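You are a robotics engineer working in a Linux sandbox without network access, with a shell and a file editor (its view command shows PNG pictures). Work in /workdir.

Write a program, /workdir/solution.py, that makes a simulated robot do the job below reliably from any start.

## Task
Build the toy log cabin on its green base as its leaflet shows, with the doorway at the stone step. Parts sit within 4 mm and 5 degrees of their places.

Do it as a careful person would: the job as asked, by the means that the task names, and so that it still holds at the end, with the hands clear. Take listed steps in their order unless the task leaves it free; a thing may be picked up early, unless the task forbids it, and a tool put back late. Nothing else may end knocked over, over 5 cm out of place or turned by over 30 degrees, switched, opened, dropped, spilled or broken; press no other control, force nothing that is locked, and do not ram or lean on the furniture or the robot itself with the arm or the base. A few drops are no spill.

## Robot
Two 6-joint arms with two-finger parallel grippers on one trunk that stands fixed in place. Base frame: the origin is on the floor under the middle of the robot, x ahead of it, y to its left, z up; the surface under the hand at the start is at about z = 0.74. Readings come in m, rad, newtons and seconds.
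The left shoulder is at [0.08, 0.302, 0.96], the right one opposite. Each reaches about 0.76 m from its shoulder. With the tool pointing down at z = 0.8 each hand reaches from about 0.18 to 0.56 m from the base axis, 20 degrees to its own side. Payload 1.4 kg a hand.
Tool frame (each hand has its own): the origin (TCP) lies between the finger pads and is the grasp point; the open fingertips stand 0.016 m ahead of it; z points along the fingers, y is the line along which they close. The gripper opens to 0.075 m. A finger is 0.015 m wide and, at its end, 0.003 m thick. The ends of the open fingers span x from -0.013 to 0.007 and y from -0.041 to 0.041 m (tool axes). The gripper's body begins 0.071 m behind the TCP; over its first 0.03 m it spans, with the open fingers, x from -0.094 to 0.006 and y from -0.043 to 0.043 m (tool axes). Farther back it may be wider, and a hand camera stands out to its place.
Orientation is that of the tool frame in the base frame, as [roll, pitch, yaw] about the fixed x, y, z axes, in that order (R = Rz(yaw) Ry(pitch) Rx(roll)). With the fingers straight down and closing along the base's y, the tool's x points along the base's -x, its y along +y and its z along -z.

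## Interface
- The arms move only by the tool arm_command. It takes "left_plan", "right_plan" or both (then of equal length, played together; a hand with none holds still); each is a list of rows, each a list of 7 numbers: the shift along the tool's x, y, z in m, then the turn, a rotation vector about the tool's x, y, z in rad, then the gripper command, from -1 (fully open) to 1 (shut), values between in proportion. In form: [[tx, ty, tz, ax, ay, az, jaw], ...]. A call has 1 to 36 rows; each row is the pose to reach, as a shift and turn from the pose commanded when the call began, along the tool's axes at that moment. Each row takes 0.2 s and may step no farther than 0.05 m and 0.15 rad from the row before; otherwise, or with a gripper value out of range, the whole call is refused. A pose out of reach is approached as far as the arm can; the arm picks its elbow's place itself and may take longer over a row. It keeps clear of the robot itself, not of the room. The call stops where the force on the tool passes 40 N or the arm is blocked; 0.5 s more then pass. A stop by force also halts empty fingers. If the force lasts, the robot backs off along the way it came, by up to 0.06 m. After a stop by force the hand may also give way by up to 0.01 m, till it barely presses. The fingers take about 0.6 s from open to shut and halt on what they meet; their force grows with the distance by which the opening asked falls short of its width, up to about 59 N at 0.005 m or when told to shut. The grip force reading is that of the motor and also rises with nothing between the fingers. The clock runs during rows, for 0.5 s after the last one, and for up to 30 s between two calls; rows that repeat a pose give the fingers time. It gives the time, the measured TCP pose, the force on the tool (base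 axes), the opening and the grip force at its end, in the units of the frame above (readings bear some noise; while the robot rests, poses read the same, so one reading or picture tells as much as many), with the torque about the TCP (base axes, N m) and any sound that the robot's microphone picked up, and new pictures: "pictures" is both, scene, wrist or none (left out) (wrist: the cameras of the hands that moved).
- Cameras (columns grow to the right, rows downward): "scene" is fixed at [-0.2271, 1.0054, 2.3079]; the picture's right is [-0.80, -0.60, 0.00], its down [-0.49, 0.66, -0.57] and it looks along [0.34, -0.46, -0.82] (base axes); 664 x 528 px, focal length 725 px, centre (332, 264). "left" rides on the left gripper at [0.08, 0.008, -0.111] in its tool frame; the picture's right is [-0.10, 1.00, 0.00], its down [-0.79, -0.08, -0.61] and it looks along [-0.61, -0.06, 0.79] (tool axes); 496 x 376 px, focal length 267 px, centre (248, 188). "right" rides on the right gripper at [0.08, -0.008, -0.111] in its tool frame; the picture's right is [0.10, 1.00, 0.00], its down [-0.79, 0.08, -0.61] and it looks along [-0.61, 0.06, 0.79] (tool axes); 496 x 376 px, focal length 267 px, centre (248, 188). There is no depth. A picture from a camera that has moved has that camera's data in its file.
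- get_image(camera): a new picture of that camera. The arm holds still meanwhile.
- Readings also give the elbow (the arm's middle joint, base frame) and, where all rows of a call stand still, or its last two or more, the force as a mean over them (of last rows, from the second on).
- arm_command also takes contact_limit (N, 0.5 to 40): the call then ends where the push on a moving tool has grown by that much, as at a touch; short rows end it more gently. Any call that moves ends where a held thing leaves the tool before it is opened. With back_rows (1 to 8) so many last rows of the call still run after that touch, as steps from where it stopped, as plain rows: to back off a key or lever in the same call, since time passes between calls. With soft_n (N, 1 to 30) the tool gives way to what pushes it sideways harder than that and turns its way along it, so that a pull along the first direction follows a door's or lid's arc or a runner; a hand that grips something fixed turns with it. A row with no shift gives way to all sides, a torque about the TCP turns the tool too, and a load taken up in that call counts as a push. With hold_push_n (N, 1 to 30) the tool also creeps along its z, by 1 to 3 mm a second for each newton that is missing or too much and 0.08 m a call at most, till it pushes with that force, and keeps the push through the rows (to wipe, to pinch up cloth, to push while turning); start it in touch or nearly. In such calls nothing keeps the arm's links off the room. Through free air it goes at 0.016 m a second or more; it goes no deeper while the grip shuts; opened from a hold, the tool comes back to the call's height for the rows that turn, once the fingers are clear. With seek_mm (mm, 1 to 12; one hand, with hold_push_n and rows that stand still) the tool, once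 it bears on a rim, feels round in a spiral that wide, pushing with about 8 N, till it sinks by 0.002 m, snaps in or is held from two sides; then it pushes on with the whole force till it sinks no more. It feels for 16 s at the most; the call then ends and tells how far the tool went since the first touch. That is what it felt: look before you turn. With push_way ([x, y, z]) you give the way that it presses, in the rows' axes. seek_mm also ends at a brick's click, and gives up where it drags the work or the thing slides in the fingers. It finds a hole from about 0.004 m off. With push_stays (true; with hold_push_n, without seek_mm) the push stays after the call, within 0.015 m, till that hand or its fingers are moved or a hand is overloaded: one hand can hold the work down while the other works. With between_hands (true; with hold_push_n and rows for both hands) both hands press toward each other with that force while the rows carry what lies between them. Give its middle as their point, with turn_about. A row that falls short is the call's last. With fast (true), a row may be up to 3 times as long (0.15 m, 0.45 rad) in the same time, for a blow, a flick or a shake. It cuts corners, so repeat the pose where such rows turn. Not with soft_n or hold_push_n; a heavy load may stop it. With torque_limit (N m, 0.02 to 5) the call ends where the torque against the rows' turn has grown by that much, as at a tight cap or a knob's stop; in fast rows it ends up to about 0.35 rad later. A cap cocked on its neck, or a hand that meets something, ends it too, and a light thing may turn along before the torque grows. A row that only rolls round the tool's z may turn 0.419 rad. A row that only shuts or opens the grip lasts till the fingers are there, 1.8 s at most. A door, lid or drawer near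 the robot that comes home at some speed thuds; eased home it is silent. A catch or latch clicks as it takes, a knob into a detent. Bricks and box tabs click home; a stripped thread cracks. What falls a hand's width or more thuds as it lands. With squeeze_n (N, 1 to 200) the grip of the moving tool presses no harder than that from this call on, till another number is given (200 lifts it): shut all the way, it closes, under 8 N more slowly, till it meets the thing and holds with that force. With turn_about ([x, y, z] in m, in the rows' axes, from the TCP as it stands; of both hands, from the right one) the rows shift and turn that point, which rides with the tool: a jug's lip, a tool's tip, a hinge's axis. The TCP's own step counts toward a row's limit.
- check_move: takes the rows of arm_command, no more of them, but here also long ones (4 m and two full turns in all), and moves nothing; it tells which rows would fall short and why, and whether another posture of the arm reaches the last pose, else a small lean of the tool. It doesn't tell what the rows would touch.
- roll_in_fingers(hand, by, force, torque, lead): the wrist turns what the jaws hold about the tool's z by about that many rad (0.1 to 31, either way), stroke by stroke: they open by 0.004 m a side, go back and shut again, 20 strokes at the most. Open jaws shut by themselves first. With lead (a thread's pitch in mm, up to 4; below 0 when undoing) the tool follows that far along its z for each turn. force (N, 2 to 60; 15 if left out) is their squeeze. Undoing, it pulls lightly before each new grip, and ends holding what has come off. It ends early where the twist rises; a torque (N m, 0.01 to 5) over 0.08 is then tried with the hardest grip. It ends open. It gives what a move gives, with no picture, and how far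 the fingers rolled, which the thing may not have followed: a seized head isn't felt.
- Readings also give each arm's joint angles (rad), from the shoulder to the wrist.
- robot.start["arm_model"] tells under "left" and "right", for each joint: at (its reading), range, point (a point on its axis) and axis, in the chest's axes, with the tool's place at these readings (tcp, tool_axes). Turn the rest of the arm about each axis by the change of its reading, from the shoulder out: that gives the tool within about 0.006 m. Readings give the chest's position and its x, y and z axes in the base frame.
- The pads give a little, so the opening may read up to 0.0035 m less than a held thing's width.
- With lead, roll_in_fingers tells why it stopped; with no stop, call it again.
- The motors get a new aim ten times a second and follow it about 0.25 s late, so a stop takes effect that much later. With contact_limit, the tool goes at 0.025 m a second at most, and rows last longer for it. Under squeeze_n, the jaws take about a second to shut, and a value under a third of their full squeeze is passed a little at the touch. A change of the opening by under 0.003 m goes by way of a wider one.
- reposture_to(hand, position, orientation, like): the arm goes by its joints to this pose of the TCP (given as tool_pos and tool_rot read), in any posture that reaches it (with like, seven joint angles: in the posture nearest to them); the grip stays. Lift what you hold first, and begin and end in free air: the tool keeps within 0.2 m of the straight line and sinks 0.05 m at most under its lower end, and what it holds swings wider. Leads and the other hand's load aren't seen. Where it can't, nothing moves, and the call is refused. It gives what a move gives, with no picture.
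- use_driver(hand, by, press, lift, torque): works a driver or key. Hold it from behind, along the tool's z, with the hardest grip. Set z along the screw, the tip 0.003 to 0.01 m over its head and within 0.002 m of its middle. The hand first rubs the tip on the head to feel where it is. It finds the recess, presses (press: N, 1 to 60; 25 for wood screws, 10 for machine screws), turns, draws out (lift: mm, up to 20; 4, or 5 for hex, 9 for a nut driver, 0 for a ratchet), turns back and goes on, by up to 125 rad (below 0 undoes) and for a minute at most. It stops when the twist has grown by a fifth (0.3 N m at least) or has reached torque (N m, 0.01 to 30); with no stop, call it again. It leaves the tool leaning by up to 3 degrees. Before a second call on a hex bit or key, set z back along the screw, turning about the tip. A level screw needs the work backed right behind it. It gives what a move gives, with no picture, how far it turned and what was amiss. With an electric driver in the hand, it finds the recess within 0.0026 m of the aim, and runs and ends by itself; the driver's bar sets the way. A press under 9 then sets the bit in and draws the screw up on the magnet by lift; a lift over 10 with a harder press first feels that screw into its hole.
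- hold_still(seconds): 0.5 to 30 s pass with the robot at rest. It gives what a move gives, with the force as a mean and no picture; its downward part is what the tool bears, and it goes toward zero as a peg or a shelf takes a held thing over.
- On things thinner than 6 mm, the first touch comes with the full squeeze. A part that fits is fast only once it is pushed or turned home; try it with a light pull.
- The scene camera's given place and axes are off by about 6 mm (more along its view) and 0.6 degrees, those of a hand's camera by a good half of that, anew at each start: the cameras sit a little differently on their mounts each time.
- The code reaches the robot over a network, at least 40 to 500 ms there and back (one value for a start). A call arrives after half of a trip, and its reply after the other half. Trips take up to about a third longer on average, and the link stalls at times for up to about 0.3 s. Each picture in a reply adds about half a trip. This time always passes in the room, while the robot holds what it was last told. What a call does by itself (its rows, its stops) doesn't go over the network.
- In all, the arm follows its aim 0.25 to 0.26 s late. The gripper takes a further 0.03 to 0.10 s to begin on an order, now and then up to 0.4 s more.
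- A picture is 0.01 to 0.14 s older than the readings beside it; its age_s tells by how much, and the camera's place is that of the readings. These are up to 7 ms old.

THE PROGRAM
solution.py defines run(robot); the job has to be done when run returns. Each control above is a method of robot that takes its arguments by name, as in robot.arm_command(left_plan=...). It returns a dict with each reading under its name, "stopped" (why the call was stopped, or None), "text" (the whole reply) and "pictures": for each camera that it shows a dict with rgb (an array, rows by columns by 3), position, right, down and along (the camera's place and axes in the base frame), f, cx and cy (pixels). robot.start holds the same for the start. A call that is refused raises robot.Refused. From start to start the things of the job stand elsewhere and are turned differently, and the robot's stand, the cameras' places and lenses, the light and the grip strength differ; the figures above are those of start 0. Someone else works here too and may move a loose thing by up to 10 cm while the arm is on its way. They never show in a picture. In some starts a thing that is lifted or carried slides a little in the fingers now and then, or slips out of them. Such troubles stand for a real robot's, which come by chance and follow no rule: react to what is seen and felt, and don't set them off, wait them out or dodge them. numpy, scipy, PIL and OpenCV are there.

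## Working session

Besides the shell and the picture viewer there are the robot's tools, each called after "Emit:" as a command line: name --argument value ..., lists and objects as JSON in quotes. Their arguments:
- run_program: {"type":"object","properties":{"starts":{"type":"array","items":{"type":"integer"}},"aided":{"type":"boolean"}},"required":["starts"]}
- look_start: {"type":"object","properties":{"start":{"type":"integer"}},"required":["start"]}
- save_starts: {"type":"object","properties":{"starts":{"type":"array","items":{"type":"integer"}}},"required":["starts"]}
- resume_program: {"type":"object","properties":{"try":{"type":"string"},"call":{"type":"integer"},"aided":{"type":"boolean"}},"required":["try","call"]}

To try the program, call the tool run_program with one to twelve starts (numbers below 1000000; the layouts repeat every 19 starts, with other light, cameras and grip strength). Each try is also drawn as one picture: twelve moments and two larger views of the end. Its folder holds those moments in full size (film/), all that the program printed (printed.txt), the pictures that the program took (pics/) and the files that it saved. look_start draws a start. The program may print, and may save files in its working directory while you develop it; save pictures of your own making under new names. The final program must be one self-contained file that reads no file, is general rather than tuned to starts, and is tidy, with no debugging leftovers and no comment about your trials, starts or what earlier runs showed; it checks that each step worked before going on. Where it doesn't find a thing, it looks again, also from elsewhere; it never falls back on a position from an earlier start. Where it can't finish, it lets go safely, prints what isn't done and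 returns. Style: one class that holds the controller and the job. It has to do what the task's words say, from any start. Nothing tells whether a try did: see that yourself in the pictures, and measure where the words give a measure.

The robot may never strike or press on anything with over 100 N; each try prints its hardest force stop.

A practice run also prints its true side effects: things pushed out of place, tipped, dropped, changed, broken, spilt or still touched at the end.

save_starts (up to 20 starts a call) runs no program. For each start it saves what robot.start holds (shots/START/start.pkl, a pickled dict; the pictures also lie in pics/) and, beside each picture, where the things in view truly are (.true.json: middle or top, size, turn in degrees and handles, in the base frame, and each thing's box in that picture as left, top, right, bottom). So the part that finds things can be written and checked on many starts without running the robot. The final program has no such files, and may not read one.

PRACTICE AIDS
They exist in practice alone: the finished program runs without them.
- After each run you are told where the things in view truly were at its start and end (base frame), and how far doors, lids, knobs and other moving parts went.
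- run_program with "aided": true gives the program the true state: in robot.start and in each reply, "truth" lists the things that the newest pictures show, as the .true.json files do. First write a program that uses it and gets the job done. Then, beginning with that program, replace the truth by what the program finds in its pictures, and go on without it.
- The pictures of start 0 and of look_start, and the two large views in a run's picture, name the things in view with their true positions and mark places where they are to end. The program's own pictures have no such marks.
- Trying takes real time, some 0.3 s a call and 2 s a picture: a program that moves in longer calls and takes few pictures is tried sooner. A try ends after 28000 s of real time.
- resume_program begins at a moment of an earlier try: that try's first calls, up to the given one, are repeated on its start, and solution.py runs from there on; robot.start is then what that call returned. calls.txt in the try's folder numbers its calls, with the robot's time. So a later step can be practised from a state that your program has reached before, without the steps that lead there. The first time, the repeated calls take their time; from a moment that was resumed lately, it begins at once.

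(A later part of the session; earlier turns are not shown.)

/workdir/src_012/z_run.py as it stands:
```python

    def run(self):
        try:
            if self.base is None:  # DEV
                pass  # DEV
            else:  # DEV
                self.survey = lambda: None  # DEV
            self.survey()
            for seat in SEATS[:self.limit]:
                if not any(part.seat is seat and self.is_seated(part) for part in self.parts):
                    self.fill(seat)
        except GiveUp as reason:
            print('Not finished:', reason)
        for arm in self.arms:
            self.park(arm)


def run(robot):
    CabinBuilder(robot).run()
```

```bash
cd /workdir && cat src/f_look.py src/g_move.py
```

```text
    def observe(self, arm, picture, focus=None):
        """Brings all that is known into line with a picture; the part in focus gets more care."""
        view = make_view(picture, arm.cast)
        hidden = self.hidden(view, arm)
        if self.base is None and not self.find_base(view, arm, hidden):
            return
        self.cov[arm.slot, arm.slot][-6:, -6:] += np.diag(DRIFT / 5) ** 2
        if arm.held:
            self.refresh(arm.held)
        areas = {part: (self.outline(view, arm, part) & ~hidden).sum() for part in self.things()}
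        bodies = [arm.hand] + [part for part in areas if areas[part] > 40]
        trust = np.array([arm.held is None] + [True] * (len(bodies) - 1), float)
        prior = self.mean
        landmark = max((part for part in areas if part.parent is None), key=areas.get)
        if areas[landmark] > 300:
            self.take_hint(view, arm, landmark, hidden)
        quality, cov = self.match(view, arm, bodies, trust, (10, 6, 3, 2), prior)
        absent = np.array([0] + [self.absence(view, arm, body, hidden) for body in bodies[1:]])
        self.note('fit', [(b.kind, round(q, 2), round(a, 2)) for b, q, a in zip(bodies, quality, absent)])  # DEV
        loose = np.array([body in self.loose() for body in bodies])
        cabin = np.array([self.base in (body, body.parent) for body in bodies])
        astray = areas[self.base] > 4000 and quality[cabin].max() < 0.4
        gone = ((absent > 0.2) & (quality < 0.7)) | (loose & (quality < 0.5)) | (cabin & astray)
        if gone.any():
            self.mean, trust = prior, trust * ~gone
            quality, cov = self.match(view, arm, bodies, trust, (10, 6, 3, 2), prior)
        self.cov = cov
        for body, share, lack in zip(bodies, quality, absent):
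            body.support = share * (lack < 0.2 or share > 0.7)
        if astray:
            self.refit(view, arm, bodies, trust, self.base, hidden)
        self.base.lost = astray and self.base.support < 0.4
        if focus in bodies and focus.support < focus.expected:
            self.refit(view, arm, bodies, trust, focus, hidden)
            focus.expected = np.clip(focus.support - 0.1, 0.5, 0.7)
        for part in self.loose():
            if part in bodies and part.support < 0.7 and self.absence(view, arm, part, hidden) > 0.2:
                self.forget(part)
        if arm.held is None:
            self.discover(view, arm, hidden)

    def refresh(self, part):
        """Each picture shows a held part alike, so only a clear shift is kept from the last one."""
        shift = self.mean[part.slot]
        self.reset(part, part.parent, moved(part.anchor, shift - np.clip(shift, -part.play, part.play)), part.play)

    def forget(self, part):
        """Strikes a part off the list, and makes the table round its last place worth a look."""
        self.note('forget', part.kind)  # DEV
        self.parts.remove(part)
        self.rouse(0.1 + 2 * (norm(CELLS[:, :2] - self.place(part)[:2, 3], axis=1) < 0.15))

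    def rouse(self, interest):
        self.interest += interest * IN_REACH
        for arm in self.arms:
            arm.views = None

    def loose(self, kind=None):
        return [part for part in self.parts if part.parent is None and kind in (None, part.kind)]

    def things(self):
        return [self.base, *self.parts] if self.base else []

    def absence(self, view, arm, body, hidden):
        """The share of a body's outline in which the ground shows."""
        labels = view.labels[grown(self.outline(view, arm, body), -1) & ~hidden]
        return ((labels == TABLE) | ((labels == GREEN) & (body is not self.base))).sum() / (len(labels) + 30)

    def shift_by_colour(self, view, arm, body, hidden, steps):
        """The place in the camera's frame, near the known one, where a body covers its colour best."""
        others = [self.outline(view, arm, part) for part in self.parts if part is not body]
        worth = colour_worth(view, body.solid.colour, np.any([hidden, *others], 0))
        return climb(view, worth, body.solid.bulk, self.relate(arm.camera, [body])[0][0], steps)[1]

    def take_hint(self, view, arm, body, hidden):
        """Where the camera's place is too unsure for edges, starts from a body's patch of colour."""
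        (place,), effect = self.relate(arm.camera, [body])
        doubt = effect @ self.cov @ effect.T
        if np.sqrt(np.trace(doubt[:3, :3])) * view.focal / norm(place[:3, 3]) < 6:
            return
        steps = np.diag(spread(8, 8, 6, 2, 2, 3))[range(6) if body is self.base else [0, 1]]
        found = self.shift_by_colour(view, arm, body, hidden, steps)
        sigma = spread(2, 2, 2, 1.5, 1.5, 1) if body is self.base else spread(2, 2, 9, 9, 9, 9)
        miss, cov = twist_to(place, found), self.cov
        if miss @ inv(doubt + np.diag(sigma ** 2)) @ miss < 36:
            self.assume(arm.camera, body, found, sigma)
        self.cov = cov

    def refit(self, view, arm, bodies, trust, part, hidden):
        """Fits a part afresh from several starts, and keeps the best fit if it is clearly better."""
        index = bodies.index(part)
        trust = np.where(np.arange(len(bodies)) == index, 1, trust)
        ways = [0, 1, 5]
        if part is self.base:
            sigma = spread(16, 16, 0.1, 0.05, 0.05, 6)
        elif part is arm.held:
            sigma, ways = np.where(part.sliding, 4, 2) * part.play, np.flatnonzero(part.sliding)
        else:
            sigma = spread(4, 2, 4, 4, 6, 3) if part.parent else spread(5, 5, 0.2, 1, 0.2, 5)
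        found = self.shift_by_colour(view, arm, part, hidden, np.diag(sigma)[ways])
        now = self.local(part)
        starts = [inv(self.place(part.parent)) @ self.place(arm.camera) @ found, now]
        starts += [now @ pose((x * MM, 0, z * MM)) for x, z in ((-5, 0), (5, 0), (0, 5), (-14, 0), (14, 0))]
        mean, cov = self.mean, self.cov
        best = (max(part.support + 0.1, 0.45), mean, cov, part.anchor)
        for count, start in enumerate(starts[:7 if part.parent else 4]):
            if best[0] > 0.85 or (count > 2 and part.support > 0.6):
                break
            self.mean, self.cov = mean.copy(), cov.copy()
            self.reset(part, part.parent, start, sigma)
            quality, fitted = self.match(view, arm, bodies, trust, (6, 3, 2), self.mean)
            self.note('refit', part.kind, round(quality[index], 2), twist_to(now, self.local(part)) / UNIT)  # DEV
            if quality[index] > best[0] and self.absence(view, arm, part, hidden) < 0.25:
                best, part.support = (quality[index], self.mean, fitted, start), quality[index]
        _, self.mean, self.cov, part.anchor = best

    def find_base(self, view, arm, hidden):
        if ((view.labels == GREEN) & ~hidden).sum() < 8000:
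            return False
        camera = self.place(arm.camera)
        misfit, place = recognise_base(view, camera, hidden)
        self.note('base', round(misfit, 2))  # DEV
        step = silhouette(view, shape(SHAPES['base'].pieces[1:2]), place)
        if misfit < 0.15 and (step & ~hidden & (view.labels > GREEN)).sum() > max(200, 0.6 * step.sum()):
            self.base = self.new_frame(None, level(camera @ place, TABLE_Z), spread(40, 40, 0.1, 0.05, 0.05, 10),
                                       kind='base', solid=SHAPES['base'], support=1, lost=False)
        return self.base is not None

    def discover(self, view, arm, hidden):
        """Adds the loose parts that show whole and are not known well, and maps the free table."""
        sure = [part for part in self.things() if part is self.base or part.parent or part.support > 0.8]
        known = grown(np.any([self.outline(view, arm, part) for part in sure], 0), 3)
        cut = hidden.copy()
        cut[[0, -1]] = cut[:, [0, -1]] = True
        camera, ground_shows = self.place(arm.camera), known | (view.labels == TABLE)
        odd = np.zeros_like(cut)
        for colours, kinds in (([WOOD, BROWN, RED], KINDS[:-1]), ([GREY], KINDS[-1:])):
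            patches = grown(grown(np.isin(view.labels, colours) & ~known & ~hidden, -1), 1)
            blobs = cv2.connectedComponents(patches.astype(np.uint8))[1]
            for index in np.flatnonzero(np.bincount(blobs.ravel())[1:] > 120) + 1:
                blob = blobs == index
                ring = grown(blob, 5) & ~grown(blob, 2) & ~cut
                if not ring.any() or ground_shows[ring].mean() < 0.7:
                    continue
                corners = ground(view, camera, np.argwhere(blob)[::20, ::-1], TABLE_Z)
                if norm(corners - camera[:3, 3], axis=1).max() < 2.4 * (camera[2, 3] - TABLE_Z):
                    odd |= blob & (GREY not in colours and norm(np.ptp(corners, axis=0)) < 0.25)
                    if not (grown(blob, 3) & cut).any():
                        self.add_part(view, arm, *recognise(view, camera, blob, known, kinds))
        known = grown(np.any([self.outline(view, arm, part) for part in self.things()], 0), 4)
        self.map_table(view, camera, cut, known, grown(odd & ~known, -3))

    def add_part(self, view, arm, score, kind, place):
        """Takes a guess for a part if its edges bear it out better than those of a part known there."""
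        if score < 0.7:
            return
        mean, cov = self.mean, self.cov
        part = self.new_frame(None, place, spread(8, 8, 0.2, 1, 0.2, 8), kind=kind, solid=SHAPES[kind],
                              seat=None, seated=False, handy=False, moves=0, failures=defaultdict(float))
        (_, part.support), self.cov = self.match(view, arm, [arm.hand, part], np.arange(2), (5, 3, 2), self.mean)
        middle = np.array([[(*place[:3, 3], 0)]])
        rivals = [other for other in self.loose() if room_between(middle, [(other.solid, self.place(other))]) < 0.003]
        self.note('new', kind, round(score, 2), round(part.support, 2), len(rivals))  # DEV
        if part.support < max([0.7] + [other.support + 0.05 for other in rivals]):
            self.mean, self.cov = mean, cov
        elif [other.kind for other in rivals] == [kind]:
            same = rivals[0]
            turns = part.solid.symmetries
            turn = turns[np.trace(inv(self.place(same)) @ self.place(part) @ turns, axis1=1, axis2=2).argmax()]
            self.reset(same, part, turn, np.zeros(6))
            self.hand_over(same, None)
            same.support, self.mean, self.cov = part.support, self.mean[:-6], self.cov[:-6, :-6]
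        else:
            self.parts = [other for other in self.parts if other not in rivals] + [part]

    def map_table(self, view, camera, cut, known, odd):
        """Notes where the table shows. Round odd patches, which no known part explains, interest grows."""
        points = carry(inv(camera), CELLS)
        x, y = np.clip(project(view, points), 0, view.size - 1).astype(int).T
        seen = ~cut[y, x] & (norm(points, axis=1) < 2.5 * (camera[2, 3] - TABLE_Z))
        self.table += np.where(view.labels[y, x] == TABLE, 1, -0.3 * ~known[y, x]) * seen
        round_odd = grown((seen & odd[y, x]).reshape(len(CELL_X), -1), 7).ravel()
        self.interest = np.where(round_odd, 3, self.interest * np.where(seen, 0.08, 1))

    # Moving. Paths are planned in true joint angles.

    def solve(self, arm, hands):
        """The true joint angles that bring the hand to these poses, and whether they do."""
        return inverse(arm.chain, inv(self.local(arm.parent)) @ hands @ inv(self.local(arm.hand)))

    def hand_at(self, arm, angles):
        return self.local(arm.parent) @ forward(arm.chain, angles)[0] @ self.local(arm.hand)

    def reading_for(self, arm, angles, lag):
        return angles - self.errors(arm, angles - self.errors(arm, angles, lag)[0], lag)[0]

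    def take_readings(self, arm, angles):
        turn, arm.angles = angles - arm.angles, angles
        arm.lag = np.clip(arm.lag + turn / PLAY, -1, 1)
        kept, drift = np.exp(-norm(turn) / 0.4), slice(arm.slot.stop - 6, arm.slot.stop)
        self.mean[drift] *= kept
        self.cov[drift] *= kept
        self.cov[:, drift] *= kept
        self.cov[drift, drift] += np.diag(DRIFT ** 2) * (1 - kept ** 2)

    def send(self, arm, commands, opening=None, **options):
        """Plays joint commands as rows; a new opening comes with the last. Gives the last reply.

        Rows count from the pose last commanded. A call that is cut short leaves that pose unknown,
        so it is then set anew.
        """
        for first in range(0, len(commands), 36):
            tools = forward(arm.chain, np.array([arm.command, *commands[first:first + 36]]))[0]
            rows = np.c_[twist_to(tools[0], tools[1:]), np.full(len(tools) - 1, 1 - 2 * arm.opening / OPEN)]
            last = first + 36 >= len(commands)
            if last and opening is not None:
                arm.opening, rows[-1, 6] = opening, 1 - 2 * opening / OPEN
            reply = self.robot.arm_command(**{arm.name + '_plan': rows.tolist()}, **(options if last else {}))
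            arm.command = commands[first:first + 36][-1]
            if reply['stopped'] or 'out of reach' in reply['text']:
                self.note('STOP', reply['stopped'], [l for l in reply['text'].split('\n') if 'reach' in l])  # DEV
                return {**self.reanchor(arm, reply), 'stopped': True}
        return reply

    def reanchor(self, arm, reply):
        arm.command = joint_readings(arm.chain, reply, arm.name)
        with suppress(self.robot.Refused):
            reply = self.robot.reposture_to(hand=arm.name, position=reply[arm.name + '_tool_pos'],
                                            orientation=reply[arm.name + '_tool_rot'],
                                            like=reply[arm.name + '_joint angles'])
        return reply

    def read(self, reply):
        for arm in self.arms:
            arm.width = reply[arm.name + '_width']
            self.take_readings(arm, joint_readings(arm.chain, reply, arm.name))

    def drive(self, arm, path, step=STRIDE, look=True, focus=None, free=True):
        """Moves through joint angles, making up for friction and backlash, and then looks.

        Joints that are to stay get a command in the middle of their dead band, where they don't creep.
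        """
        commands, corners = [arm.command], []
        here, lag, way = self.true_angles(arm), arm.lag, np.zeros(6)
        for there in path:
            way = np.where(abs(there - here) > 1e-4, np.sign(there - here), way)
            lag = np.where(way, way, lag)
            lead = way * (dead_band(arm.chain, there) + np.where(way > 0, *arm.push)) - SAG
            if step < STRIDE:
                commands += joint_steps(arm.chain, commands[-1], self.reading_for(arm, here, lag) + lead, STRIDE)
            corners.append(self.reading_for(arm, there, lag))
            commands += joint_steps(arm.chain, commands[-1], corners[-1] + lead, step)
            here = there
        rest = max(2 - len(commands), min(1 + look, len(commands) // 4))
        reply = self.send(arm, commands[1:] + commands[-1:] * rest, **({'pictures': 'wrist'} if look else {}))
        for corner in corners[:-1] if not reply['stopped'] else ():
            self.take_readings(arm, corner)
        self.read(reply)
        miss = (arm.angles - corners[-1]) * abs(way)
        self.note('drive', len(commands) - 1 + rest, way.astype(int), miss * 1000, reply['stopped'] or '')  # DEV
        if step == STRIDE or reply['stopped']:
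            arm.push = arm.push / 2
        elif free:
            arm.push = np.clip(arm.push - 0.5 * miss * way * np.array([way > 0, way < 0]), -0.005, 0.01)
        if arm.held and arm.width < max(arm.held.grip.width / 2, arm.held.grip.width - 0.006):
            raise Slipped
        if look:
            pictures = reply.get('pictures') or self.robot.get_image(camera=arm.name)['pictures']
            self.observe(arm, pictures[arm.name], focus)
        return not reply['stopped']

    def relax(self, arm, **options):
        self.drive(arm, [self.true_angles(arm)], CREEP, **options)

    def set_fingers(self, arm, opening):
        slack = joint_steps(arm.chain, arm.command, arm.angles - SAG, STRIDE) or [arm.command]
        self.read(self.send(arm, slack + slack[-1:], opening, squeeze_n=SQUEEZE))

    def joint_twists(self, arm, frame):
        """A frame's twist for each joint's turn, as columns."""
        return adjoint(inv(self.place(frame)) @ self.place(arm)) @ forward(arm.chain, self.true_angles(arm))[1]

    def nudge(self, arm, frame, goal, gauge, caution):
        """Brings a frame nearer to a goal, by those joints that do more good than their jitter harms."""
        in_tool = inv(self.place(arm)) @ self.place(frame)
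        used = np.array(list(product((0, 1), repeat=6)))[:, None]
        there = np.tile(self.true_angles(arm), (len(used), 1))
        for _ in range(2):
            tools, twists, _ = forward(arm.chain, there)
            miss = gauge @ twist_to(self.local(arm.parent) @ tools @ in_tool, goal)[..., None]
            effects = gauge @ adjoint(inv(in_tool)) @ twists * used
            rows = np.swapaxes(effects, 1, 2)
            turns = np.linalg.solve(rows @ effects + 100 * np.eye(6), rows @ miss)
            turns = np.clip(there + turns[..., 0], *(arm.chain.limits + [-0.03, 0.03]).T) - there
            there = there + turns
        left = miss - effects @ turns[..., None]
        best = ((left ** 2).sum((1, 2)) + caution * ((effects * JITTER) ** 2).sum((1, 2))).argmin()
        return best > 0 and self.drive(arm, [there[best]], CREEP, look=False)

    def misfit(self, frame, goal, gauge):
        """How far a frame is from a goal. A gauge turns a twist into shares of what is allowed."""
        self.note('miss', twist_to(self.place(frame), goal) / UNIT, (gauge @ twist_to(self.place(frame), goal)))  # DEV
        return abs(gauge @ twist_to(self.place(frame), goal)).max()

    def settle(self, arm, frame, goal, gauge, tries):
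        """Nudges a frame to a goal by the arm's readings alone. Says whether the arm has moved."""
        for done in range(tries):
            if self.misfit(frame, goal, gauge) < 1 + done / 15:
                return done > 0
            if not self.nudge(arm, frame, goal, gauge, 0.25 if done < tries - 2 else 1):
                return done > 0
        return True

    def steer(self, arm, frame, goal, gauge, focus):
        """Settles and looks till a frame is seen at its goal, which is asked for anew after each look.

        Gives the misfit that is left.
        """
        for done in range(3):
            if self.misfit(frame, goal(), gauge) < 1.2 + done / 8 or self.apart(frame, goal()):
                break
            if not self.settle(arm, frame, goal(), gauge, 7):
                break
            self.relax(arm, focus=focus)
        return self.misfit(frame, goal(), gauge)

    def apart(self, frame, goal):
        """Whether a frame is too far from a goal to be nudged there."""
        return (abs(twist_to(self.place(frame), goal)) > spread(40, 40, 40, 20, 20, 20)).any()

    def hand_cloud(self, arm, opening):
        """The balls that stand for a hand and what it holds."""
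        held = [carry_balls(self.local(arm.held), part_balls(arm.held.solid))] if arm.held else []
        return np.vstack([hand_balls(round(opening, 3)), *held])

    def obstacles(self, skip=None, seat=None):
        """What stands on the table now, or what will stand there when a seat's turn has come."""
        things = [part for part in self.things() if part is not skip and part.parent in (None, self.base)]
        built = []
        if seat:
            turn = self.seats.index(seat)
            wanted = [later.kind for later in self.seats[turn + 1:]] + ['base']
            things = [part for part in things if part.kind in wanted and part.parent is None]
            built = [(SHAPES[done.kind], self.place(self.base) @ done.place) for done in self.seats[:turn]]
        return [(part.solid, self.place(part)) for part in things] + built

    def room(self, arm, angles, opening, obstacles, loaded=True):
        """How much room an arm has at each of these postures; the fingers may come closest."""
        hands, wrist = self.hand_at(arm, angles), forward(arm.chain, angles)[2][..., 3:5, :]
        wrist = np.concatenate([carry(self.local(arm.parent), wrist), np.full((len(angles), 2, 1), 0.05)], -1)
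        cloud = self.hand_cloud(arm, opening) if loaded else hand_balls(opening)
        balls = np.concatenate([carry_balls(hands, cloud), wrist], 1)
        gaps = np.minimum(room_between(balls, obstacles), room_between(balls, self.fixtures) - 0.004)
        y, z, radius = np.moveaxis(balls[..., 1:], -1, 0)
        gaps = np.minimum(gaps, np.minimum(y - self.sides[0], self.sides[1] - y) - radius)
        gaps = np.minimum(gaps, np.minimum(y * arm.side + 0.27, z - TABLE_Z + 0.02 * (radius == 0)) - radius)
        return (gaps - 0.006 * (radius > 0)).min(1)

    def has_room(self, arm, hand, skip=None):
        """Whether a hand pose is in reach and clear of all but one part."""
        angles = self.solve(arm, hand[None])[0]
        return (norm(twist_to(self.hand_at(arm, angles[0]), hand)[:3]) < 0.004
                and self.room(arm, angles, max(arm.opening, arm.width), self.obstacles(skip))[0] > -0.002)

    def travel(self, arm, hand, **options):
        """Takes the hand to a pose by the lowest path that keeps well over all that stands on the table."""
        for other in self.arms:
            if other is not arm and not other.parked:
                self.park(other)
        arm.parked = False
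        opening, obstacles = max(arm.opening, arm.width), self.obstacles()
        goal = self.solve(arm, hand)[0]
        ends = self.hand_at(arm, np.array([self.true_angles(arm), goal]))
        x, y, z, radius = np.moveaxis(carry_balls(ends, self.hand_cloud(arm, opening)), -1, 0)
        near = norm(ends[0, :2, 3] - ends[1, :2, 3]) < 0.03 and norm(twist_to(*ends)[3:]) < 0.3
        floor = ends[:, 2, 3].max() if near else TABLE_Z + 0.064 + (ends[:, 2, 3] - z.min(1)).max()
        _, side, top = SHAPES['robot'].high
        under = (z - radius < top) & (abs(y) - radius < side)
        ends[:, 0, 3] += np.maximum(0, (SHAPES['robot'].high[0] + 0.015 + radius - x) * under).max(1)
        routes = []
        for pull, height in product((0, 0.06, 0.14), floor + np.arange(0, 0.17, 0.02)):
            tops = ends.copy()
            tops[:, 2, 3] = np.maximum(ends[:, 2, 3], height)
            vias = self.hand_at(arm, np.linspace(*self.solve(arm, tops)[0], 4))
            vias[:, 2, 3] = np.linspace(*tops[:, 2, 3], 4)
            vias[:, 0, 3] -= np.clip(vias[:, 0, 3] - 0.42, 0, pull)
            path = self.solve(arm, np.concatenate([ends[:1], tops[:1], vias, tops[1:], ends[1:]]))[0]
            rooms = self.room(arm, np.linspace(path[1:-2], path[2:-1], 7).reshape(-1, 6), opening, obstacles)
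            routes.append((np.maximum((0.008 if near else 0.016) - rooms, 0).sum(), path))
            if routes[-1][0] == 0:
                break
        path = np.vstack([min(routes, key=lambda route: route[0])[1], goal])
        self.note('travel', len(routes), round(min(route[0] for route in routes) * 1000))  # DEV
        for i in reversed(range(len(path) - 1)):
            path[i] = np.where(abs(path[i] - path[i + 1]) < 0.01, path[i + 1], path[i])
        return self.drive(arm, path, **options)

    def park(self, arm):
        arm.parked = True
        self.travel(arm, hand_pose((0.26, arm.side * 0.36, 0.96), 10 * arm.side), look=False)
        arm.parked = True
```

```bash
cd /workdir && cat src/h_survey.py src/i_plan.py src/j_work.py src/z_run.py
```

```text
    # Finding the parts.

    def best_view(self, interest):
        """The arm and hand pose whose picture would show most of the cells of interest."""
        cells = np.arange(len(CELLS)).reshape(len(CELL_X), -1)[::4, ::4].ravel()
        x, y, yaw, lean = np.array(list(product((0.25, 0.33, 0.41, 0.49), np.arange(-0.06, 0.5, 0.08),
                                                range(-90, 91, 30), (-10, 5, 20, 35)))).T
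        views = []
        for arm in self.arms:
            hands = hand_pose(np.c_[x, y * arm.side, 0.955 + lean * MM], yaw * arm.side, lean)
            if arm.views is None:
                angles, reached = self.solve(arm, hands)
                arm.views = 1.0 * (reached & (self.room(arm, angles, OPEN, self.obstacles()) > 0.02))
            usable = np.flatnonzero(arm.views)
            hands = hands[usable]
            points = carry(inv(hands @ self.local(arm.camera)), CELLS[cells])
            right, down = np.moveaxis(points[..., :2] / np.maximum(points[..., 2:], 0.01), -1, 0)
            worth = np.clip((0.85 - abs(right)) * 5, 0, 1) * np.clip((0.27 - abs(down + 0.39)) * 8, 0, 1)
            scores = worth * np.clip((0.55 - norm(points, axis=-1)) * 6, 0, 1) @ interest[cells]
            scores *= (0.8 if arm.parked else 1) * (1 - 0.3 * norm(hands[:, :3, 3] - self.place(arm.hand)[:3, 3], axis=1))
            scores *= arm.views[usable]
            views.append((scores.max(), arm, hands[scores.argmax()], usable[scores.argmax()]))
        score, arm, hand, best = max(views, key=lambda view: view[0])
        arm.views[(np.hypot(x - x[best], y - y[best]) < 0.09) & (yaw == yaw[best])] *= 0.5
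        return score, arm, hand

    def look_at(self, arm, point, yaw, lean, distance, focus=None):
        """Looks at a point from a given side, if there is room for that."""
        hand = hand_pose((0, 0, 0), yaw * arm.side, lean)
        hand[:3, 3] = point - carry(hand @ self.local(arm.camera), np.array([[0, -0.3, 0.95]]) * distance)[0]
        hand[2, 3] = max(hand[2, 3], point[2] + 0.1)
        angles = self.solve(arm, hand)[0]
        if self.room(arm, angles[None], OPEN, self.obstacles())[0] > 0.015:
            arm.opening = OPEN
            self.travel(arm, self.hand_at(arm, angles), focus=focus)

    def search(self, enough=np.inf):
        """Looks where there is most to see, till all parts are known and no view is worth enough."""
        for _ in range(30):
            kinds = [part.kind for part in self.parts]
            missing = any(kinds.count(kind) < sum(seat.kind == kind for seat in SEATS) for kind in KINDS)
            if not missing and enough == np.inf:
                return
            score, arm, hand = self.best_view(self.interest)
            self.note('survey', round(score), len(kinds))  # DEV
            if score < (1 if missing else enough):
                return
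            arm.opening = OPEN
            self.travel(arm, hand)

    def survey(self):
        """Looks round till the base, the leaflet and all parts are known."""
        for arm in self.arms:
            self.fit_fingers(arm, self.robot.start['pictures'][arm.name])
        spots = [(0.41, 0.02), (0.5, -0.05), (0.32, 0.05), (0.42, -0.12), (0.45, 0.15)]
        for arm, yaw, spot in product(self.arms, (-10, -70), spots):
            if self.base is None:
                self.look_at(arm, np.array([*spot, TABLE_Z]), yaw, 10, 0.35)
        if self.base is None:
            raise GiveUp('the base was not found')
        for arm in sorted(self.arms, key=lambda arm: arm.parked):
            for side in ((-80, 5, 0.28), (15, 15, 0.28)):
                self.look_at(arm, self.place(self.base)[:3, 3] + 0.02 * UP, *side)
        self.search(40)
        self.map_room()
        self.seats = sorted(SEATS, key=lambda seat: (seat.step, -(self.place(self.base) @ seat.place)[0, 3]))

    def map_room(self):
        """Takes the leaflet's place and the table's sides from the map."""
        score, place = leaflet_place(self.table)
        if score > 0.4:
            self.fixtures[1] = (SHAPES['leaflet'], place)
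        free = (self.table > 0).reshape(len(CELL_X), -1).sum(0) > 20
        self.sides = CELL_Y[free][[0, -1]]
        self.note('room', round(score, 2), place[:2, 3], round(np.arctan2(place[1, 0], place[0, 0]) / DEG), self.sides)  # DEV

    # Planning.

    def rate(self, arm, part, places, obstacles, among, picking=False):
        """The cost of some of the grips on a part, at each of these places and in each of its turns."""
        tools, entries, backs, rises, openings, askew = (
            grip_values(part.kind, name) for name in ('tool', 'entry', 'back', 'rise', 'opening', 'askew'))
        places = (places[:, None] @ part.solid.symmetries)[:, :, None]
        costs = np.zeros((*places.shape[:2], len(tools))) + np.where(among, 0, np.inf)
        if picking:
            chosen = np.isfinite(costs) & askew
            swung = carry_balls((places @ entries @ inv(tools))[chosen], part_balls(part.solid))
            costs[chosen] = np.where(room_between(swung, obstacles + self.fixtures).min(1) > 0, 0, np.inf)
            tools = entries
        for hands in (places @ tools, places @ pose(backs * (rises[:, None] + 0.01)) @ tools):
            angles, chosen = np.zeros((*costs.shape, 6)), np.isfinite(costs)
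            angles[chosen], reached = self.solve(arm, hands[chosen])
            costs[chosen] += np.where(reached, (np.maximum(0.9 - angles[chosen, 2], 0) / 0.4) ** 2, np.inf)
            for opening in np.unique(openings[np.isfinite(costs).any((0, 1))]):
                chosen = np.isfinite(costs) & (openings == opening)
                room = self.room(arm, angles[chosen], opening, obstacles, loaded=False)
                costs[chosen] += np.where(room > MM, (np.maximum(0.006 - room, 0) / 0.003) ** 2, np.inf)
        return costs

    def rate_pick(self, arm, part, among, seat=None):
        """The cost of the grips on a part where it lies, now or when a seat's turn has come."""
        costs = self.rate(arm, part, self.place(part)[None], self.obstacles(part, seat), among, picking=True)[0]
        return costs + grip_values(part.kind, 'cost') + part.failures[arm]

    def rate_put(self, arm, part, seat, among):
        goal = self.place(self.base) @ seat.place
        costs = self.rate(arm, part, goal[None], self.obstacles(part, seat), among)[0]
        return costs + 2 * self.setbacks[seat, arm]

    def best_move(self, arm, part, here, there, **target):
        """The cheapest way to take a part to a seat or a spot, given the costs of the grips at both ends."""
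        costs = here[:, None] + there
        first, second, index = np.unravel_index(costs.argmin(), costs.shape)
        turn, grip = part.solid.symmetries[first], Record(**vars(grips_for(part.kind)[index]))
        grip.tool, grip.entry, grip.back = turn @ grip.tool, turn @ grip.entry, turn[:3, :3] @ grip.back
        choice = np.full(here.shape, False)
        choice[first, index] = True
        return Record(cost=costs.min(), arm=arm, part=part, grip=grip, choice=choice,
                      turn=part.solid.symmetries[second] @ inv(turn), **target)

    def free_spots(self, part):
        """Places on the table, in reach of an arm, where a part has room all round."""
        x, y, yaw = np.array(list(product(np.arange(0.27, 0.6, 0.04), np.arange(-0.4, 0.45, 0.04),
                                          range(0, 180, 30)))).T
        spots = pose(np.c_[x, y, 0 * x + TABLE_Z - part.solid.low[2]]) @ turned('z', yaw)
        balls = carry_balls(spots, part_balls(part.solid))
        room = room_between(balls, self.obstacles(part) + self.fixtures).min(1)
        cells = ((balls[..., :2] - CELLS[0, :2]) / CELL).round().astype(int)
        free = grown(self.table.reshape(len(CELL_X), -1) >= 0, -4)[cells[..., 0], cells[..., 1]].all(1)
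        chosen = np.flatnonzero(free & (room > 0.012) & (np.hypot(x - 0.06, abs(y) - 0.3) < 0.52))
        return spots[self.random.permutation(chosen)[:150]]

    def relays(self, part, seat, picks):
        """Moves that set a part down on a free spot; their cost includes the way on to its seat."""
        def cheapest(costs):
            return np.isfinite(costs.min(0)) & (costs.min(0) <= np.sort(costs.min(0))[9])

        spots, onward, moves = self.free_spots(part), [], []
        for arm in self.arms:
            puts = self.rate_put(arm, part, seat, ~grip_values(part.kind, 'askew')) + grip_values(part.kind, 'cost')
            costs = self.rate(arm, part, spots, self.obstacles(part, seat), cheapest(puts))
            onward.append((costs + puts.min(0)).min((1, 2)))
        for arm, here in picks.items():
            costs = self.rate(arm, part, spots, self.obstacles(part), cheapest(here))
            for spot, there, rest in zip(spots, costs, np.min(onward, 0)):
                moves.append(self.best_move(arm, part, here, there + 3 + min(rest, 40), seat=None, spot=spot))
        return moves

    def plan(self, seat, parts, straight=True):
        """The best move toward a seat: straight there if that is allowed, or first to a spot."""
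        moves = []
        for limit in (4, np.inf):
            among = grip_values(seat.kind, 'cost') < limit
            picks = {part: {arm: self.rate_pick(arm, part, among) for arm in self.arms} for part in parts}
            for arm in self.arms if straight else ():
                puts = self.rate_put(arm, parts[0], seat, among)
                moves += [self.best_move(arm, part, picks[part][arm], puts, seat=seat) for part in parts]
            if any(move.cost < 7 for move in moves):
                break
        else:
            part = min(parts, key=lambda part: np.min(list(picks[part].values())))
            moves += self.relays(part, seat, picks[part])
        return cheapest_of(moves)

    def last_seat(self, part):
        return [seat for seat in self.seats if seat.kind == part.kind][-1]

    def is_endangered(self, part):
        """Whether the growing cabin will make a loose part much harder to pick up than it is now."""
        def ease(limit, seat=None):
            return min(self.rate_pick(arm, part, grip_values(part.kind, 'cost') < limit, seat).min()
                       for arm in self.arms)

        part.handy = part.handy or part.moves > 0 or ease(3, self.last_seat(part)) < 5
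        return not part.handy and ease(np.inf, self.last_seat(part)) > ease(np.inf) + 4

    def next_move(self, seat):
        """What to do for an open seat: clear what lies on it, save parts from being walled in, or fill it."""
        for part in sorted((part for part in self.parts if part.seat), key=lambda part: -part.seat.step):
            if part.seat.step > seat.step:
                return self.plan(part.seat, [part], straight=False)
        for part in self.loose():
            if part.kind != seat.kind and self.is_endangered(part):
                move = self.plan(self.last_seat(part), [part], straight=False)
                if move:
                    return move
        parts = [part for part in self.parts if part.seat is seat] or self.loose(seat.kind)
        move = self.plan(seat, parts)
        others = [part for part in self.loose() if part.moves == 0 and part not in parts]
        if move is None and others:
            nearest = min(others, key=lambda part: norm((self.place(part) - self.place(parts[0]))[:2, 3]))
            return self.plan(self.last_seat(nearest), [nearest], straight=False)
        return move

    def seat_place(self, seat):
        """A seat's pose on the base, shifted with the parts that it rests on."""
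        points, shifts = carry(seat.place, seat.bearings), np.zeros(seat.bearings.shape)
        for below in self.parts:
            if below.seat and below.seat.step < seat.step:
                inside = np.max([depth_in(hull, carry(inv(below.due), points)) for hull in below.solid.hulls], 0)
                shifts[inside > -MM] = (carry(self.local(below) @ inv(below.due), points) - points)[inside > -MM]
        shifts -= np.clip(shifts, -seat.slack, seat.slack)
        span = points[-1] - points[0]
        yaw = np.cross(span, shifts[-1] - shifts[0])[2] / (span @ span + 1e-9)
        return pose(points.mean(0) + shifts.mean(0), yaw * UP) @ pose(-points.mean(0)) @ seat.place

    # Handling the parts.

    def pick(self, arm, part, grip):
        """Grips a part and lifts it. Gives up if the part is not as it was seen before."""
        def above(height):
            return lambda: self.place(part) @ pose(grip.back * height) @ grip.entry

        def in_place():
            return part in self.parts and part.support > 0.5 and self.has_room(arm, above(0)(), part)

        arm.opening, part.support, part.expected = grip.opening, 0, 0.7
        self.travel(arm, above(grip.rise + 0.015)(), focus=part)
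        rough = np.diag(1 / spread(7, 4, 7, 3, 3, 3))
        if not (in_place() and self.steer(arm, arm.hand, above(grip.rise + 0.013), rough, part) < 1.8 and in_place()):
            return False
        fine = np.diag(1 / spread(2.5, 2, 1.5, 2, 2.5, 2))
        self.settle(arm, arm.hand, above(0)(), fine, 5)
        if self.misfit(arm.hand, above(0)(), fine) > 2:
            return False
        self.hand_over(part, arm.hand)
        arm.held, part.seat, part.seated, part.grip = part, None, False, grip
        self.set_fingers(arm, 0)
        self.note('gripped', round(arm.width / MM, 1), 'of', grip.width / MM)  # DEV
        if not max(grip.width / 2, grip.width - 0.005) < arm.width < grip.width + 0.003:
            self.let_go(arm, None)
            self.back_off(arm, self.place(part)[:3, :3] @ grip.back, grip.rise + 0.015, part)
            return False

        # The pads square the part up; along them it stays as it was seen, and there it may slide.
        across = abs(grip.tool[:2, 1]).argmax()
        part.sliding = np.array([across == 1, across == 0, True, across == 0 or grip.rounded, across == 1, False])
        part.play = np.where(part.sliding, spread(1, 1, 0.6, 1.2, 1, 1), spread(0.4, 0.4, 0.4, 0.6, 0.6, 0.6))
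        seen = twist_to(inv(grip.entry), self.local(part))
        self.reset(part, arm.hand, moved(inv(grip.tool), seen * part.sliding), part.play)
        part.expected = 0.7
        self.back_off(arm, self.place(part)[:3, 2], 0.035, part)
        return True

    def back_off(self, arm, way, distance, focus=None):
        hands = pose(np.outer((0.3, 1), way * distance)) @ self.place(arm.hand)
        self.drive(arm, self.solve(arm, hands)[0], 2 * CREEP, focus=focus)

    def let_go(self, arm, parent):
        part, arm.held = arm.held, None
        self.hand_over(part, parent)
        part.expected = 0.7
        self.set_fingers(arm, min(part.grip.opening, part.grip.width + 0.012))

    def press(self, arm, part, height):
        """Lowers a held part by the shoulder alone, a little firmer each time, till it is this low."""
        for firmness in (0.001, 0.003, 0.005):
            place = self.place(part)
            if place[2, 3] > height:
                rise = place[2, :3] @ self.joint_twists(arm, part)[:3, 1]
                turn = SHOULDER * (height - firmness - place[2, 3]) / rise
                self.drive(arm, [self.true_angles(arm) + turn], CREEP, look=False, free=False)

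    def lower(self, arm, part, goal, stages, tolerance):
        """Lines a held part up so that the shoulder's arc leads it past each rim, and lowers it."""
        upright = adjoint(inv(level(goal(), goal()[2, 3])) @ goal())
        for hover, rim, depth in stages:
            arc = self.joint_twists(arm, part)[:, 1]
            arc /= (upright @ arc)[2]
            shear = np.eye(6) - np.outer(upright @ arc - np.eye(6)[2], np.eye(6)[2])
            if self.steer(arm, part, lambda: moved(pose(rim * UP) @ goal(), arc * (hover - rim)),
                          shear @ upright / tolerance[:, None], part) > 4:
                break
            self.press(arm, part, goal()[2, 3] + depth)
            self.loosen(self.base, spread(0.3, 0.3, 0, 0, 0, 0.1))
            self.relax(arm, focus=part)
            self.note('lower', twist_to(goal(), self.place(part)) / UNIT, round(part.support, 2))  # DEV
            if self.place(part)[2, 3] > goal()[2, 3] + depth + MM:
                break
            tolerance = tolerance * [1, 2, 1, 1, 1, 2]

    def put(self, move):
        """Sets a held part into its seat, or down on a spot of the table. Lets go once it is down."""
        arm, part, seat = move.arm, move.part, move.seat
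        stages, bearings = (seat.stages, seat.bearings) if seat else (np.array([(8, 0, 0.8)]) * MM, np.zeros((1, 3)))
        tolerance = FINE[part.kind] * (1 if seat else [4, 4, 2, 1.5, 1.5, 4])

        def goal(aside=np.zeros(6)):
            return moved((self.place(self.base) @ self.seat_place(seat) if seat else move.spot) @ move.turn, aside)

        def hover():
            return pose((stages[0, 0] + 0.01) * UP) @ goal()

        for attempt in range(6):
            if attempt == 0 or self.apart(part, hover()):
                hand = hover() @ inv(self.local(part))
                if attempt and not self.has_room(arm, hand):
                    return False
                self.travel(arm, hand, focus=part)
            if seat and (self.base.lost or part.support < 0.35):
                return False
            aside = self.random.uniform(-1, 1, 6) * tolerance * [1, 1, 0, 0, 0, 1] * np.clip(attempt / 2 - 0.5, 0, 1.5)
            self.lower(arm, part, lambda: goal(aside), stages, tolerance)
            miss = carry(self.place(part), bearings) - carry(goal(), bearings)
            if miss[:, 2].max() < (0.0036 if attempt else 0.0026) and (not seat or abs(miss).max() < 0.005):
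                self.release(move, goal())
                return True
            self.back_off(arm, UP, max(hover()[2, 3] - 0.008 - self.place(part)[2, 3], 0.003), part)
        return False

    def release(self, move, goal):
        """Opens the fingers, draws them back, and sees where the part has come to rest."""
        arm, part, seat = move.arm, move.part, move.seat
        self.let_go(arm, self.base if seat else None)
        part.moves, part.failures = part.moves + 1, defaultdict(float)
        if seat:
            part.seat, part.due = seat, seat.place @ move.turn
            self.reset(part, self.base, self.seat_place(seat) @ move.turn, np.zeros(6))
            self.doubt(self.neighbours(seat))
        else:
            self.reset(part, None, level(self.place(part), goal[2, 3]), spread(2, 2, 0.2, 1, 0.2, 2))
        self.back_off(arm, goal[:3, :3] @ part.grip.back, part.grip.rise + 0.012, part)

    def set_aside(self, move):
        """Frees the hand of a part that would not go down where it was meant to."""
        for _ in range(2):
            picks = {move.arm: np.where(move.choice, 0, np.inf)}
            aside = cheapest_of(self.relays(move.part, move.seat or self.last_seat(move.part), picks))
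            if aside and self.put(aside):
                return
        raise GiveUp(f'a {move.part.kind} could not be set down')

    # Checking the cabin.

    def neighbours(self, seat):
        """The parts to check once a seat is filled: its step's when that is whole, at the end the roof's too."""
        step = [other for other in self.seats if other.step == seat.step]
        seats = self.seats[-3:] if seat is self.seats[-1] else step if seat is step[-1] else [seat]
        return [part for part in self.parts if part.seat in seats]

    def doubt(self, parts):
        for part in parts:
            self.loosen(part, KNOCK)
            part.support = 0

    def is_seated(self, part):
        """Whether a part lies in its seat. If so, the filter is told that it lies flat there."""
        seat = part.seat
        rest = self.seat_place(seat) @ inv(seat.place) @ part.due
        heights = (carry(inv(rest) @ self.local(part), seat.bearings) - seat.bearings)[:, 2]
        miss = twist_to(part.due, self.local(part))
        self.note('seated', part.kind, miss / UNIT, heights / MM, round(part.support, 2))  # DEV
        if heights.max() > 0.0027 or norm(miss[:3]) > 0.0037 or norm(miss[3:]) > 4.5 * DEG:
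            return False
        self.assume(self.base, part, rest, spread(5, 5, 0.3, 0.7, 0.3 if len(heights) > 1 else 1, 5))
        return True

    def inspect(self, arm, parts):
        """Looks from more sides at each part that does not show well in its seat."""
        for part in parts:
            part.seated = part.support > 0.6 and self.is_seated(part)
        for part in parts:
            shown = 0
            for yaw in (-60, 10, -110):
                if not part.seated and shown < 2:
                    self.doubt([part])
                    part.expected = 0.7
                    self.look_at(arm, self.place(part)[:3, 3], yaw, 10, 0.2, part)
                    part.seated, shown = part.support > 0.5 and self.is_seated(part), shown + (part.support > 0.5)
            if not (part.seated or shown):
                self.forget(part)

    # The job.

    def open_seats(self):
        return [seat for seat in self.seats if not any(part.seat is seat and part.seated for part in self.parts)]

    def carry_out(self, move):
        arm, part, seat = move.arm, move.part, move.seat
        self.note('plan', part.kind, arm.name, round(move.cost, 1), self.place(part)[:2, 3], move.grip.label, 'seat %d' % self.seats.index(seat) if seat else move.spot[:2, 3])  # DEV
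        try:
            if not self.pick(arm, part, move.grip):
                part.failures[arm] += 2 * move.choice
            elif self.put(move):
                self.inspect(arm, self.neighbours(seat) if seat else [])
            else:
                self.set_aside(move)
                self.setbacks[seat, arm] += 1
                below = [other for other in self.parts if other.seat and seat and other.seat.step == seat.step - 1]
                self.doubt(below)
                self.inspect(arm, below)
        except Slipped:
            self.note('SLIPPED')  # DEV
            self.let_go(arm, None)
            self.forget(part)
            self.back_off(arm, UP, 0.04)

    def build(self):
        tries = Counter()
        while self.open_seats():
            seat = self.open_seats()[0]
            self.checkpoint(seat)  # DEV
            tries[seat] += 1
            if tries[seat] > 12:
                raise GiveUp(f'a {seat.kind} could not be seated')
            self.search()
            if self.loose(seat.kind) or any(part.seat is seat for part in self.parts):
                move = self.next_move(seat)
                if move is None:
                    raise GiveUp(f'no {seat.kind} is in reach')
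                self.carry_out(move)
            else:
                tries[seat] += 4
                self.rouse(1)

    def clear_hands(self):
        """Lowers what a hand still holds till it rests, lets go, and takes both hands away."""
        for arm in self.arms:
            if arm.held:
                with suppress(Slipped):
                    self.press(arm, arm.held, self.place(arm.held)[2, 3] - 0.02)
                self.let_go(arm, None)
                self.back_off(arm, UP, 0.05)
        for arm in sorted(self.arms, key=lambda arm: arm.parked):
            self.park(arm)

    def run(self):
        try:
            if self.base is not None:  # DEV
                self.survey = lambda: None  # DEV
            self.survey()
            self.build()
        except (GiveUp, self.robot.Refused) as reason:
            print(f'Not finished: {reason}. Not in place:', ', '.join(seat.kind for seat in self.open_seats()))
        with suppress(self.robot.Refused):
            self.clear_hands()


def run(robot):
    CabinBuilder(robot).run()
```

```bash
cd /workdir && cat src/dev.py pl0.py load.py tm.py top1.py; ls runs
```

```text
# ---- development hooks ----
import io, os, pickle, time, traceback, types
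UNIT = spread(1, 1, 1, 1, 1, 1)
np.set_printoptions(precision=1, suppress=True, linewidth=200)


def draw(rgb, s, k=2):
    im = cv2.resize(rgb[..., ::-1].astype(np.uint8), None, fx=k, fy=k, interpolation=cv2.INTER_CUBIC)
    for p, f, c in zip(s.pixels, s.found, s.edges.coloured):
        cv2.circle(im, tuple(((p * k - .5) * 8).astype(int).tolist()), 6, ((0, 255, 0) if c else (255, 255, 0)) if f else ((0, 0, 255) if c else (255, 0, 255)), -1, cv2.LINE_AA, 3)
    return im


class Saver(pickle.Pickler):
    def persistent_id(self, o):
        if o is Record: return ('R',)
        if isinstance(o, Record):
            for k, v in SHAPES.items():
                if o is v: return ('S', k)
            for i, v in enumerate(SEATS):
                if o is v: return ('T', i)


class Loader(pickle.Unpickler):
    def persistent_load(self, p):
        return {'R': lambda: Record, 'S': lambda: SHAPES[p[1]], 'T': lambda: SEATS[p[1]], 'B': lambda: SHAPES['robot'], 'U': lambda: SHAPES['unseen']}[p[0]]()


class Spy:
    def __init__(s, robot): s.r, s.start, s.Refused, s.calls, s.last, s.log = robot, robot.start, robot.Refused, 0, robot.start, []
    def __getattr__(s, name):
        def call(**kw):
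            r = getattr(s.r, name)(**kw); s.calls += 1
            if name != 'check_move': s.last = r
            s.log.append((s.calls, name, kw, {k: v for k, v in r.items() if k not in ('pictures',)}))
            return r
        return call


class Dev(CabinBuilder):
    n = 0; lines = None; saving = True; quiet = True
    def note(self, *a):
        def f(x):
            if isinstance(x, list) and x and isinstance(x[0], tuple): return ' '.join('%s:%s%s' % (y[0][:3], y[1], '/%s' % y[2] if y[2] > .03 else '') for y in x)
            if isinstance(x, np.ndarray) and x.shape == (2,): return str(x.round(3).tolist())
            return str(x)
        line = 'c%d p%d ' % (getattr(self.robot, 'calls', 0), self.n) + ' '.join(map(f, a))
        if self.lines is not None: self.lines.append(line)
        if not self.quiet: print(line)
    def state(self):
        return {k: (v.astype(np.float32) if k in ('table', 'interest') else v) for k, v in vars(self).items() if k not in ('robot', 'shown', 'first', 'last_view', 'lines', 'quiet', 'saving', 'survey')}
    def dump(self, name, *more):
        with open(name, 'wb') as f: Saver(f).dump((self.state(), *more))
    def checkpoint(self, seat):
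        if self.saving: self.dump('st/seat%02d_c%d.pkl' % (self.seats.index(seat), self.robot.calls))
    def match(self, *a):
        r = super().match(*a)
        if getattr(self, 'first', None) is None: self.first = self.shown
        return r
    def observe(self, arm, picture, focus=None):
        self.n += 1; self.first = None
        if self.saving:
            p = dict(picture); p['rgb'] = cv2.imencode('.png', p['rgb'])[1]
            self.dump('st/%03d.pkl' % self.n, arm, p, focus)
        before = self.place(arm.hand); t = time.process_time()
        super().observe(arm, picture, focus)
        self.note('seen', arm.name, '%.1fs' % (time.process_time() - t), twist_to(before, self.place(arm.hand)) / UNIT, *(['held', twist_to(arm.held.anchor, self.local(arm.held)) / UNIT] if arm.held else []))
        if self.saving and self.first is not None: cv2.imwrite('st/%03d.jpg' % self.n, draw(picture['rgb'], self.first)[:560])


def restore(path, robot=None):
    with open(path, 'rb') as f: state, *more = Loader(f).load()
    b = Dev.__new__(Dev); vars(b).update(state); b.robot = robot
    return b, *more


def run(robot):
    os.makedirs('st', exist_ok=True)
    spy = Spy(robot)
    if RESUME:
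        b = restore(RESUME, spy)[0]; spy.calls = int(RESUME.split('_c')[-1][:-4])
    else: b = Dev(spy)
    b.lines = []; t = time.time()
    try: b.run()
    except Exception: print(traceback.format_exc()[-1500:])
    finally:
        open('log.txt', 'w').write('\n'.join(b.lines) + '\n'); b.dump('end.pkl'); pickle.dump(spy.log, open('calls.pkl', 'wb'))
        print('pictures', b.n, 'calls', spy.calls, 'clock', spy.last['clock'], 'real', round(time.time() - t), 'parts', len(b.parts))
from load import *
import multiprocessing as mp
LAY=pickle.load(open('layouts.pkl','rb'))
SIDES={0:(-.47,.66),2:(-.6,.6),3:(-.62,.58),4:(-.62,.55),5:(-.55,.62),7:(-.56,.6),8:(-.62,.57),9:(-.47,.62),10:(-.46,.62),11:(-.52,.62),12:(-.55,.6),13:(-.57,.62),14:(-.53,.62),15:(-.62,.5),16:(-.62,.58),17:(-.56,.58),18:(-.62,.5)}
def world(i):
    b=Dev(Record(start=pickle.load(open('shots/%d/start.pkl'%i,'rb')))); b.quiet=True; b.lines=[]
    for k,T in LAY[i]:
        if k=='leaflet': b.fixtures[1]=(SHAPES[k],T)
        elif k=='base': b.base=b.new_frame(None,T,spread(1,1,1,1,1,1),kind=k,solid=SHAPES[k],support=1)
        else: b.parts.append(b.new_frame(None,level(T,TABLE_Z-SHAPES[k].low[2]),spread(1,1,1,1,1,1),kind=k,solid=SHAPES[k],seat=None,seated=False,handy=False,moves=0,failures=defaultdict(float),support=1))
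    b.sides=np.array(SIDES.get(i,(-.62,.6)))
    front=min(carry(T,SHAPES[k].corners)[:,0].min() for k,T in LAY[i])-.02
    b.table[:]=np.where((CELLS[:,0]>front)&(CELLS[:,1]>b.sides[0])&(CELLS[:,1]<b.sides[1]),1,-1)
    b.seats=sorted(SEATS,key=lambda seat:(seat.step,-(b.place(b.base)@seat.place)[0,3]))
    return b
def test(i):
    b=world(i); out=[]; t=time.process_time()
    for n,seat in enumerate(b.seats):
        for _ in range(5):
            m=b.next_move(seat)
            if m is None: out.append('   %d %s NONE %s'%(n,seat.kind,[b.place(p)[:2,3].round(3).tolist() for p in b.loose(seat.kind)])); m=Record(part=b.loose(seat.kind)[0],seat=seat,turn=np.eye(4)); break
            if m.cost>5 or not m.seat: out.append('   %d %s %s %.1f %s %s %s'%(n,m.part.kind,m.arm.name,m.cost,b.place(m.part)[:2,3].round(3).tolist(),m.grip.label,'' if m.seat else '-> %s'%m.spot[:2,3].round(2).tolist()))
            if m.seat: break
            b.reset(m.part,None,m.spot@m.turn,spread(1,1,1,1,1,1)); m.part.moves+=1
        else: m=Record(part=b.loose(seat.kind)[0],seat=seat,turn=np.eye(4))
        m.part.seat,m.part.due,m.part.seated=seat,seat.place@m.turn,True; b.reset(m.part,b.base,m.part.due,spread(1,1,1,1,1,1))
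    return '\n'.join(['layout %d %.0fs'%(i,time.process_time()-t)]+out)
if __name__=='__main__':
    with mp.Pool(2) as p:
        for r in p.imap(test,[int(a) for a in sys.argv[1:]] or range(19)): print(r,flush=True)
import glob,pickle,time,sys
_src=''.join(open(f).read() for f in sorted(glob.glob('/workdir/src/[a-z]_*.py'))+['/workdir/src/dev.py'])
open('/tmp/prog.py','w').write(_src)
exec(compile(_src,'/tmp/prog.py','exec'))
from mont import mont
Dev.saving=False; Dev.quiet=False
PAL=np.array([(200,120,60),(0,200,0),(0,200,255),(0,70,150),(0,0,255),(128,128,128)],np.uint8)
def rundir(n): return '/workdir/runs/'+n if '_' in str(n) else glob.glob('/workdir/runs/%03d_*'%int(n))[0]
def picture(run,n):
    b,arm,p,focus=restore(rundir(run)+'/st/%03d.pkl'%n); p['rgb']=cv2.imdecode(p['rgb'],1); b.n-=1; return b,arm,p,focus
def crop(run,n,box,k,gamma=0.6):
    b,arm,p,f=picture(run,n); x0,y0,x1,y1=box
    im=(255*(p['rgb'][y0:y1,x0:x1,::-1]/255.)**gamma).astype(np.uint8)
    return cv2.resize(im,None,fx=k,fy=k,interpolation=cv2.INTER_CUBIC)
import pickle,sys,re,numpy as np
R='/workdir/runs/'+sys.argv[1]
c=pickle.load(open(R+'/calls.pkl','rb')); log=open(R+'/log.txt').read().split('\n')
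seen=[float(re.search(r' ([\d.]+)s ',l).group(1)) for l in log if ' seen ' in l]
rows=[len(kw.get('left_plan',kw.get('right_plan',[]))) for n,f,kw,r in c]
clock=np.array([0]+[r['clock'] for n,f,kw,r in c]); gap=np.diff(clock)-np.array(rows)*.2-.5
print('clock',clock[-1],'rows',sum(rows)*.2,'calls',len(c)*.5,'observe',sum(seen),'refit pics',sum(s>2.5 for s in seen),sum(s for s in seen if s>2.5),'gap total',gap.sum(),'median gap',np.median(gap))
plans={int(l.split()[0][1:]) for l in log if ' plan ' in l}
print('gap after plan',[round(gap[k],1) for k in sorted(plans) if k<len(gap)])
print('big',[(k+1,round(g,1)) for k,g in enumerate(gap) if g>4 and k not in plans])
from load import *
LAY=pickle.load(open('layouts.pkl','rb'))
def top(i,S=440):
    im=np.full((int(.82*S),int(1.4*S),3),(230,220,200),np.uint8)
    px=lambda P:np.c_[(0.7-P[:,1])*S,(0.92-P[:,0])*S].astype(np.int32)
    cv2.fillConvexPoly(im,px(np.array([[.17,.44],[.17,-.44],[0,-.44],[0,.44]])),(90,90,90))
    for s in (1,-1):
        for r in (.5,.6,.7): cv2.circle(im,tuple(px(np.array([[.08,.302*s]]))[0].tolist()),int(r*S),(200,190,170),1)
    for k,T in LAY[i]:
        for p in SHAPES[k].pieces:
            col={GREEN:(80,180,80),WOOD:(60,160,220),BROWN:(30,70,130),RED:(40,40,200),GREY:(90,90,90),STONE:(160,160,160),HIDDEN:(250,250,250)}[p.colour]
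            h=cv2.convexHull(px(carry(T,p.corners))); cv2.fillConvexPoly(im,h,col)
            if p.colour==RED: cv2.polylines(im,[h],True,(0,0,90),1)
    cv2.putText(im,str(i),(10,30),0,1,(0,0,0),2); cv2.rectangle(im,(0,0),im.shape[1::-1],(0,0,0))
    return im
if __name__=='__main__':
    mont([top(int(a)) for a in sys.argv[1:]],3,'v/top.png',1)
002_start6
003_start10
004_start10
005_start9
006_start9
007_start13
008_start5
009_start5
010_start5
011_start5
012_start3
012_start5
```

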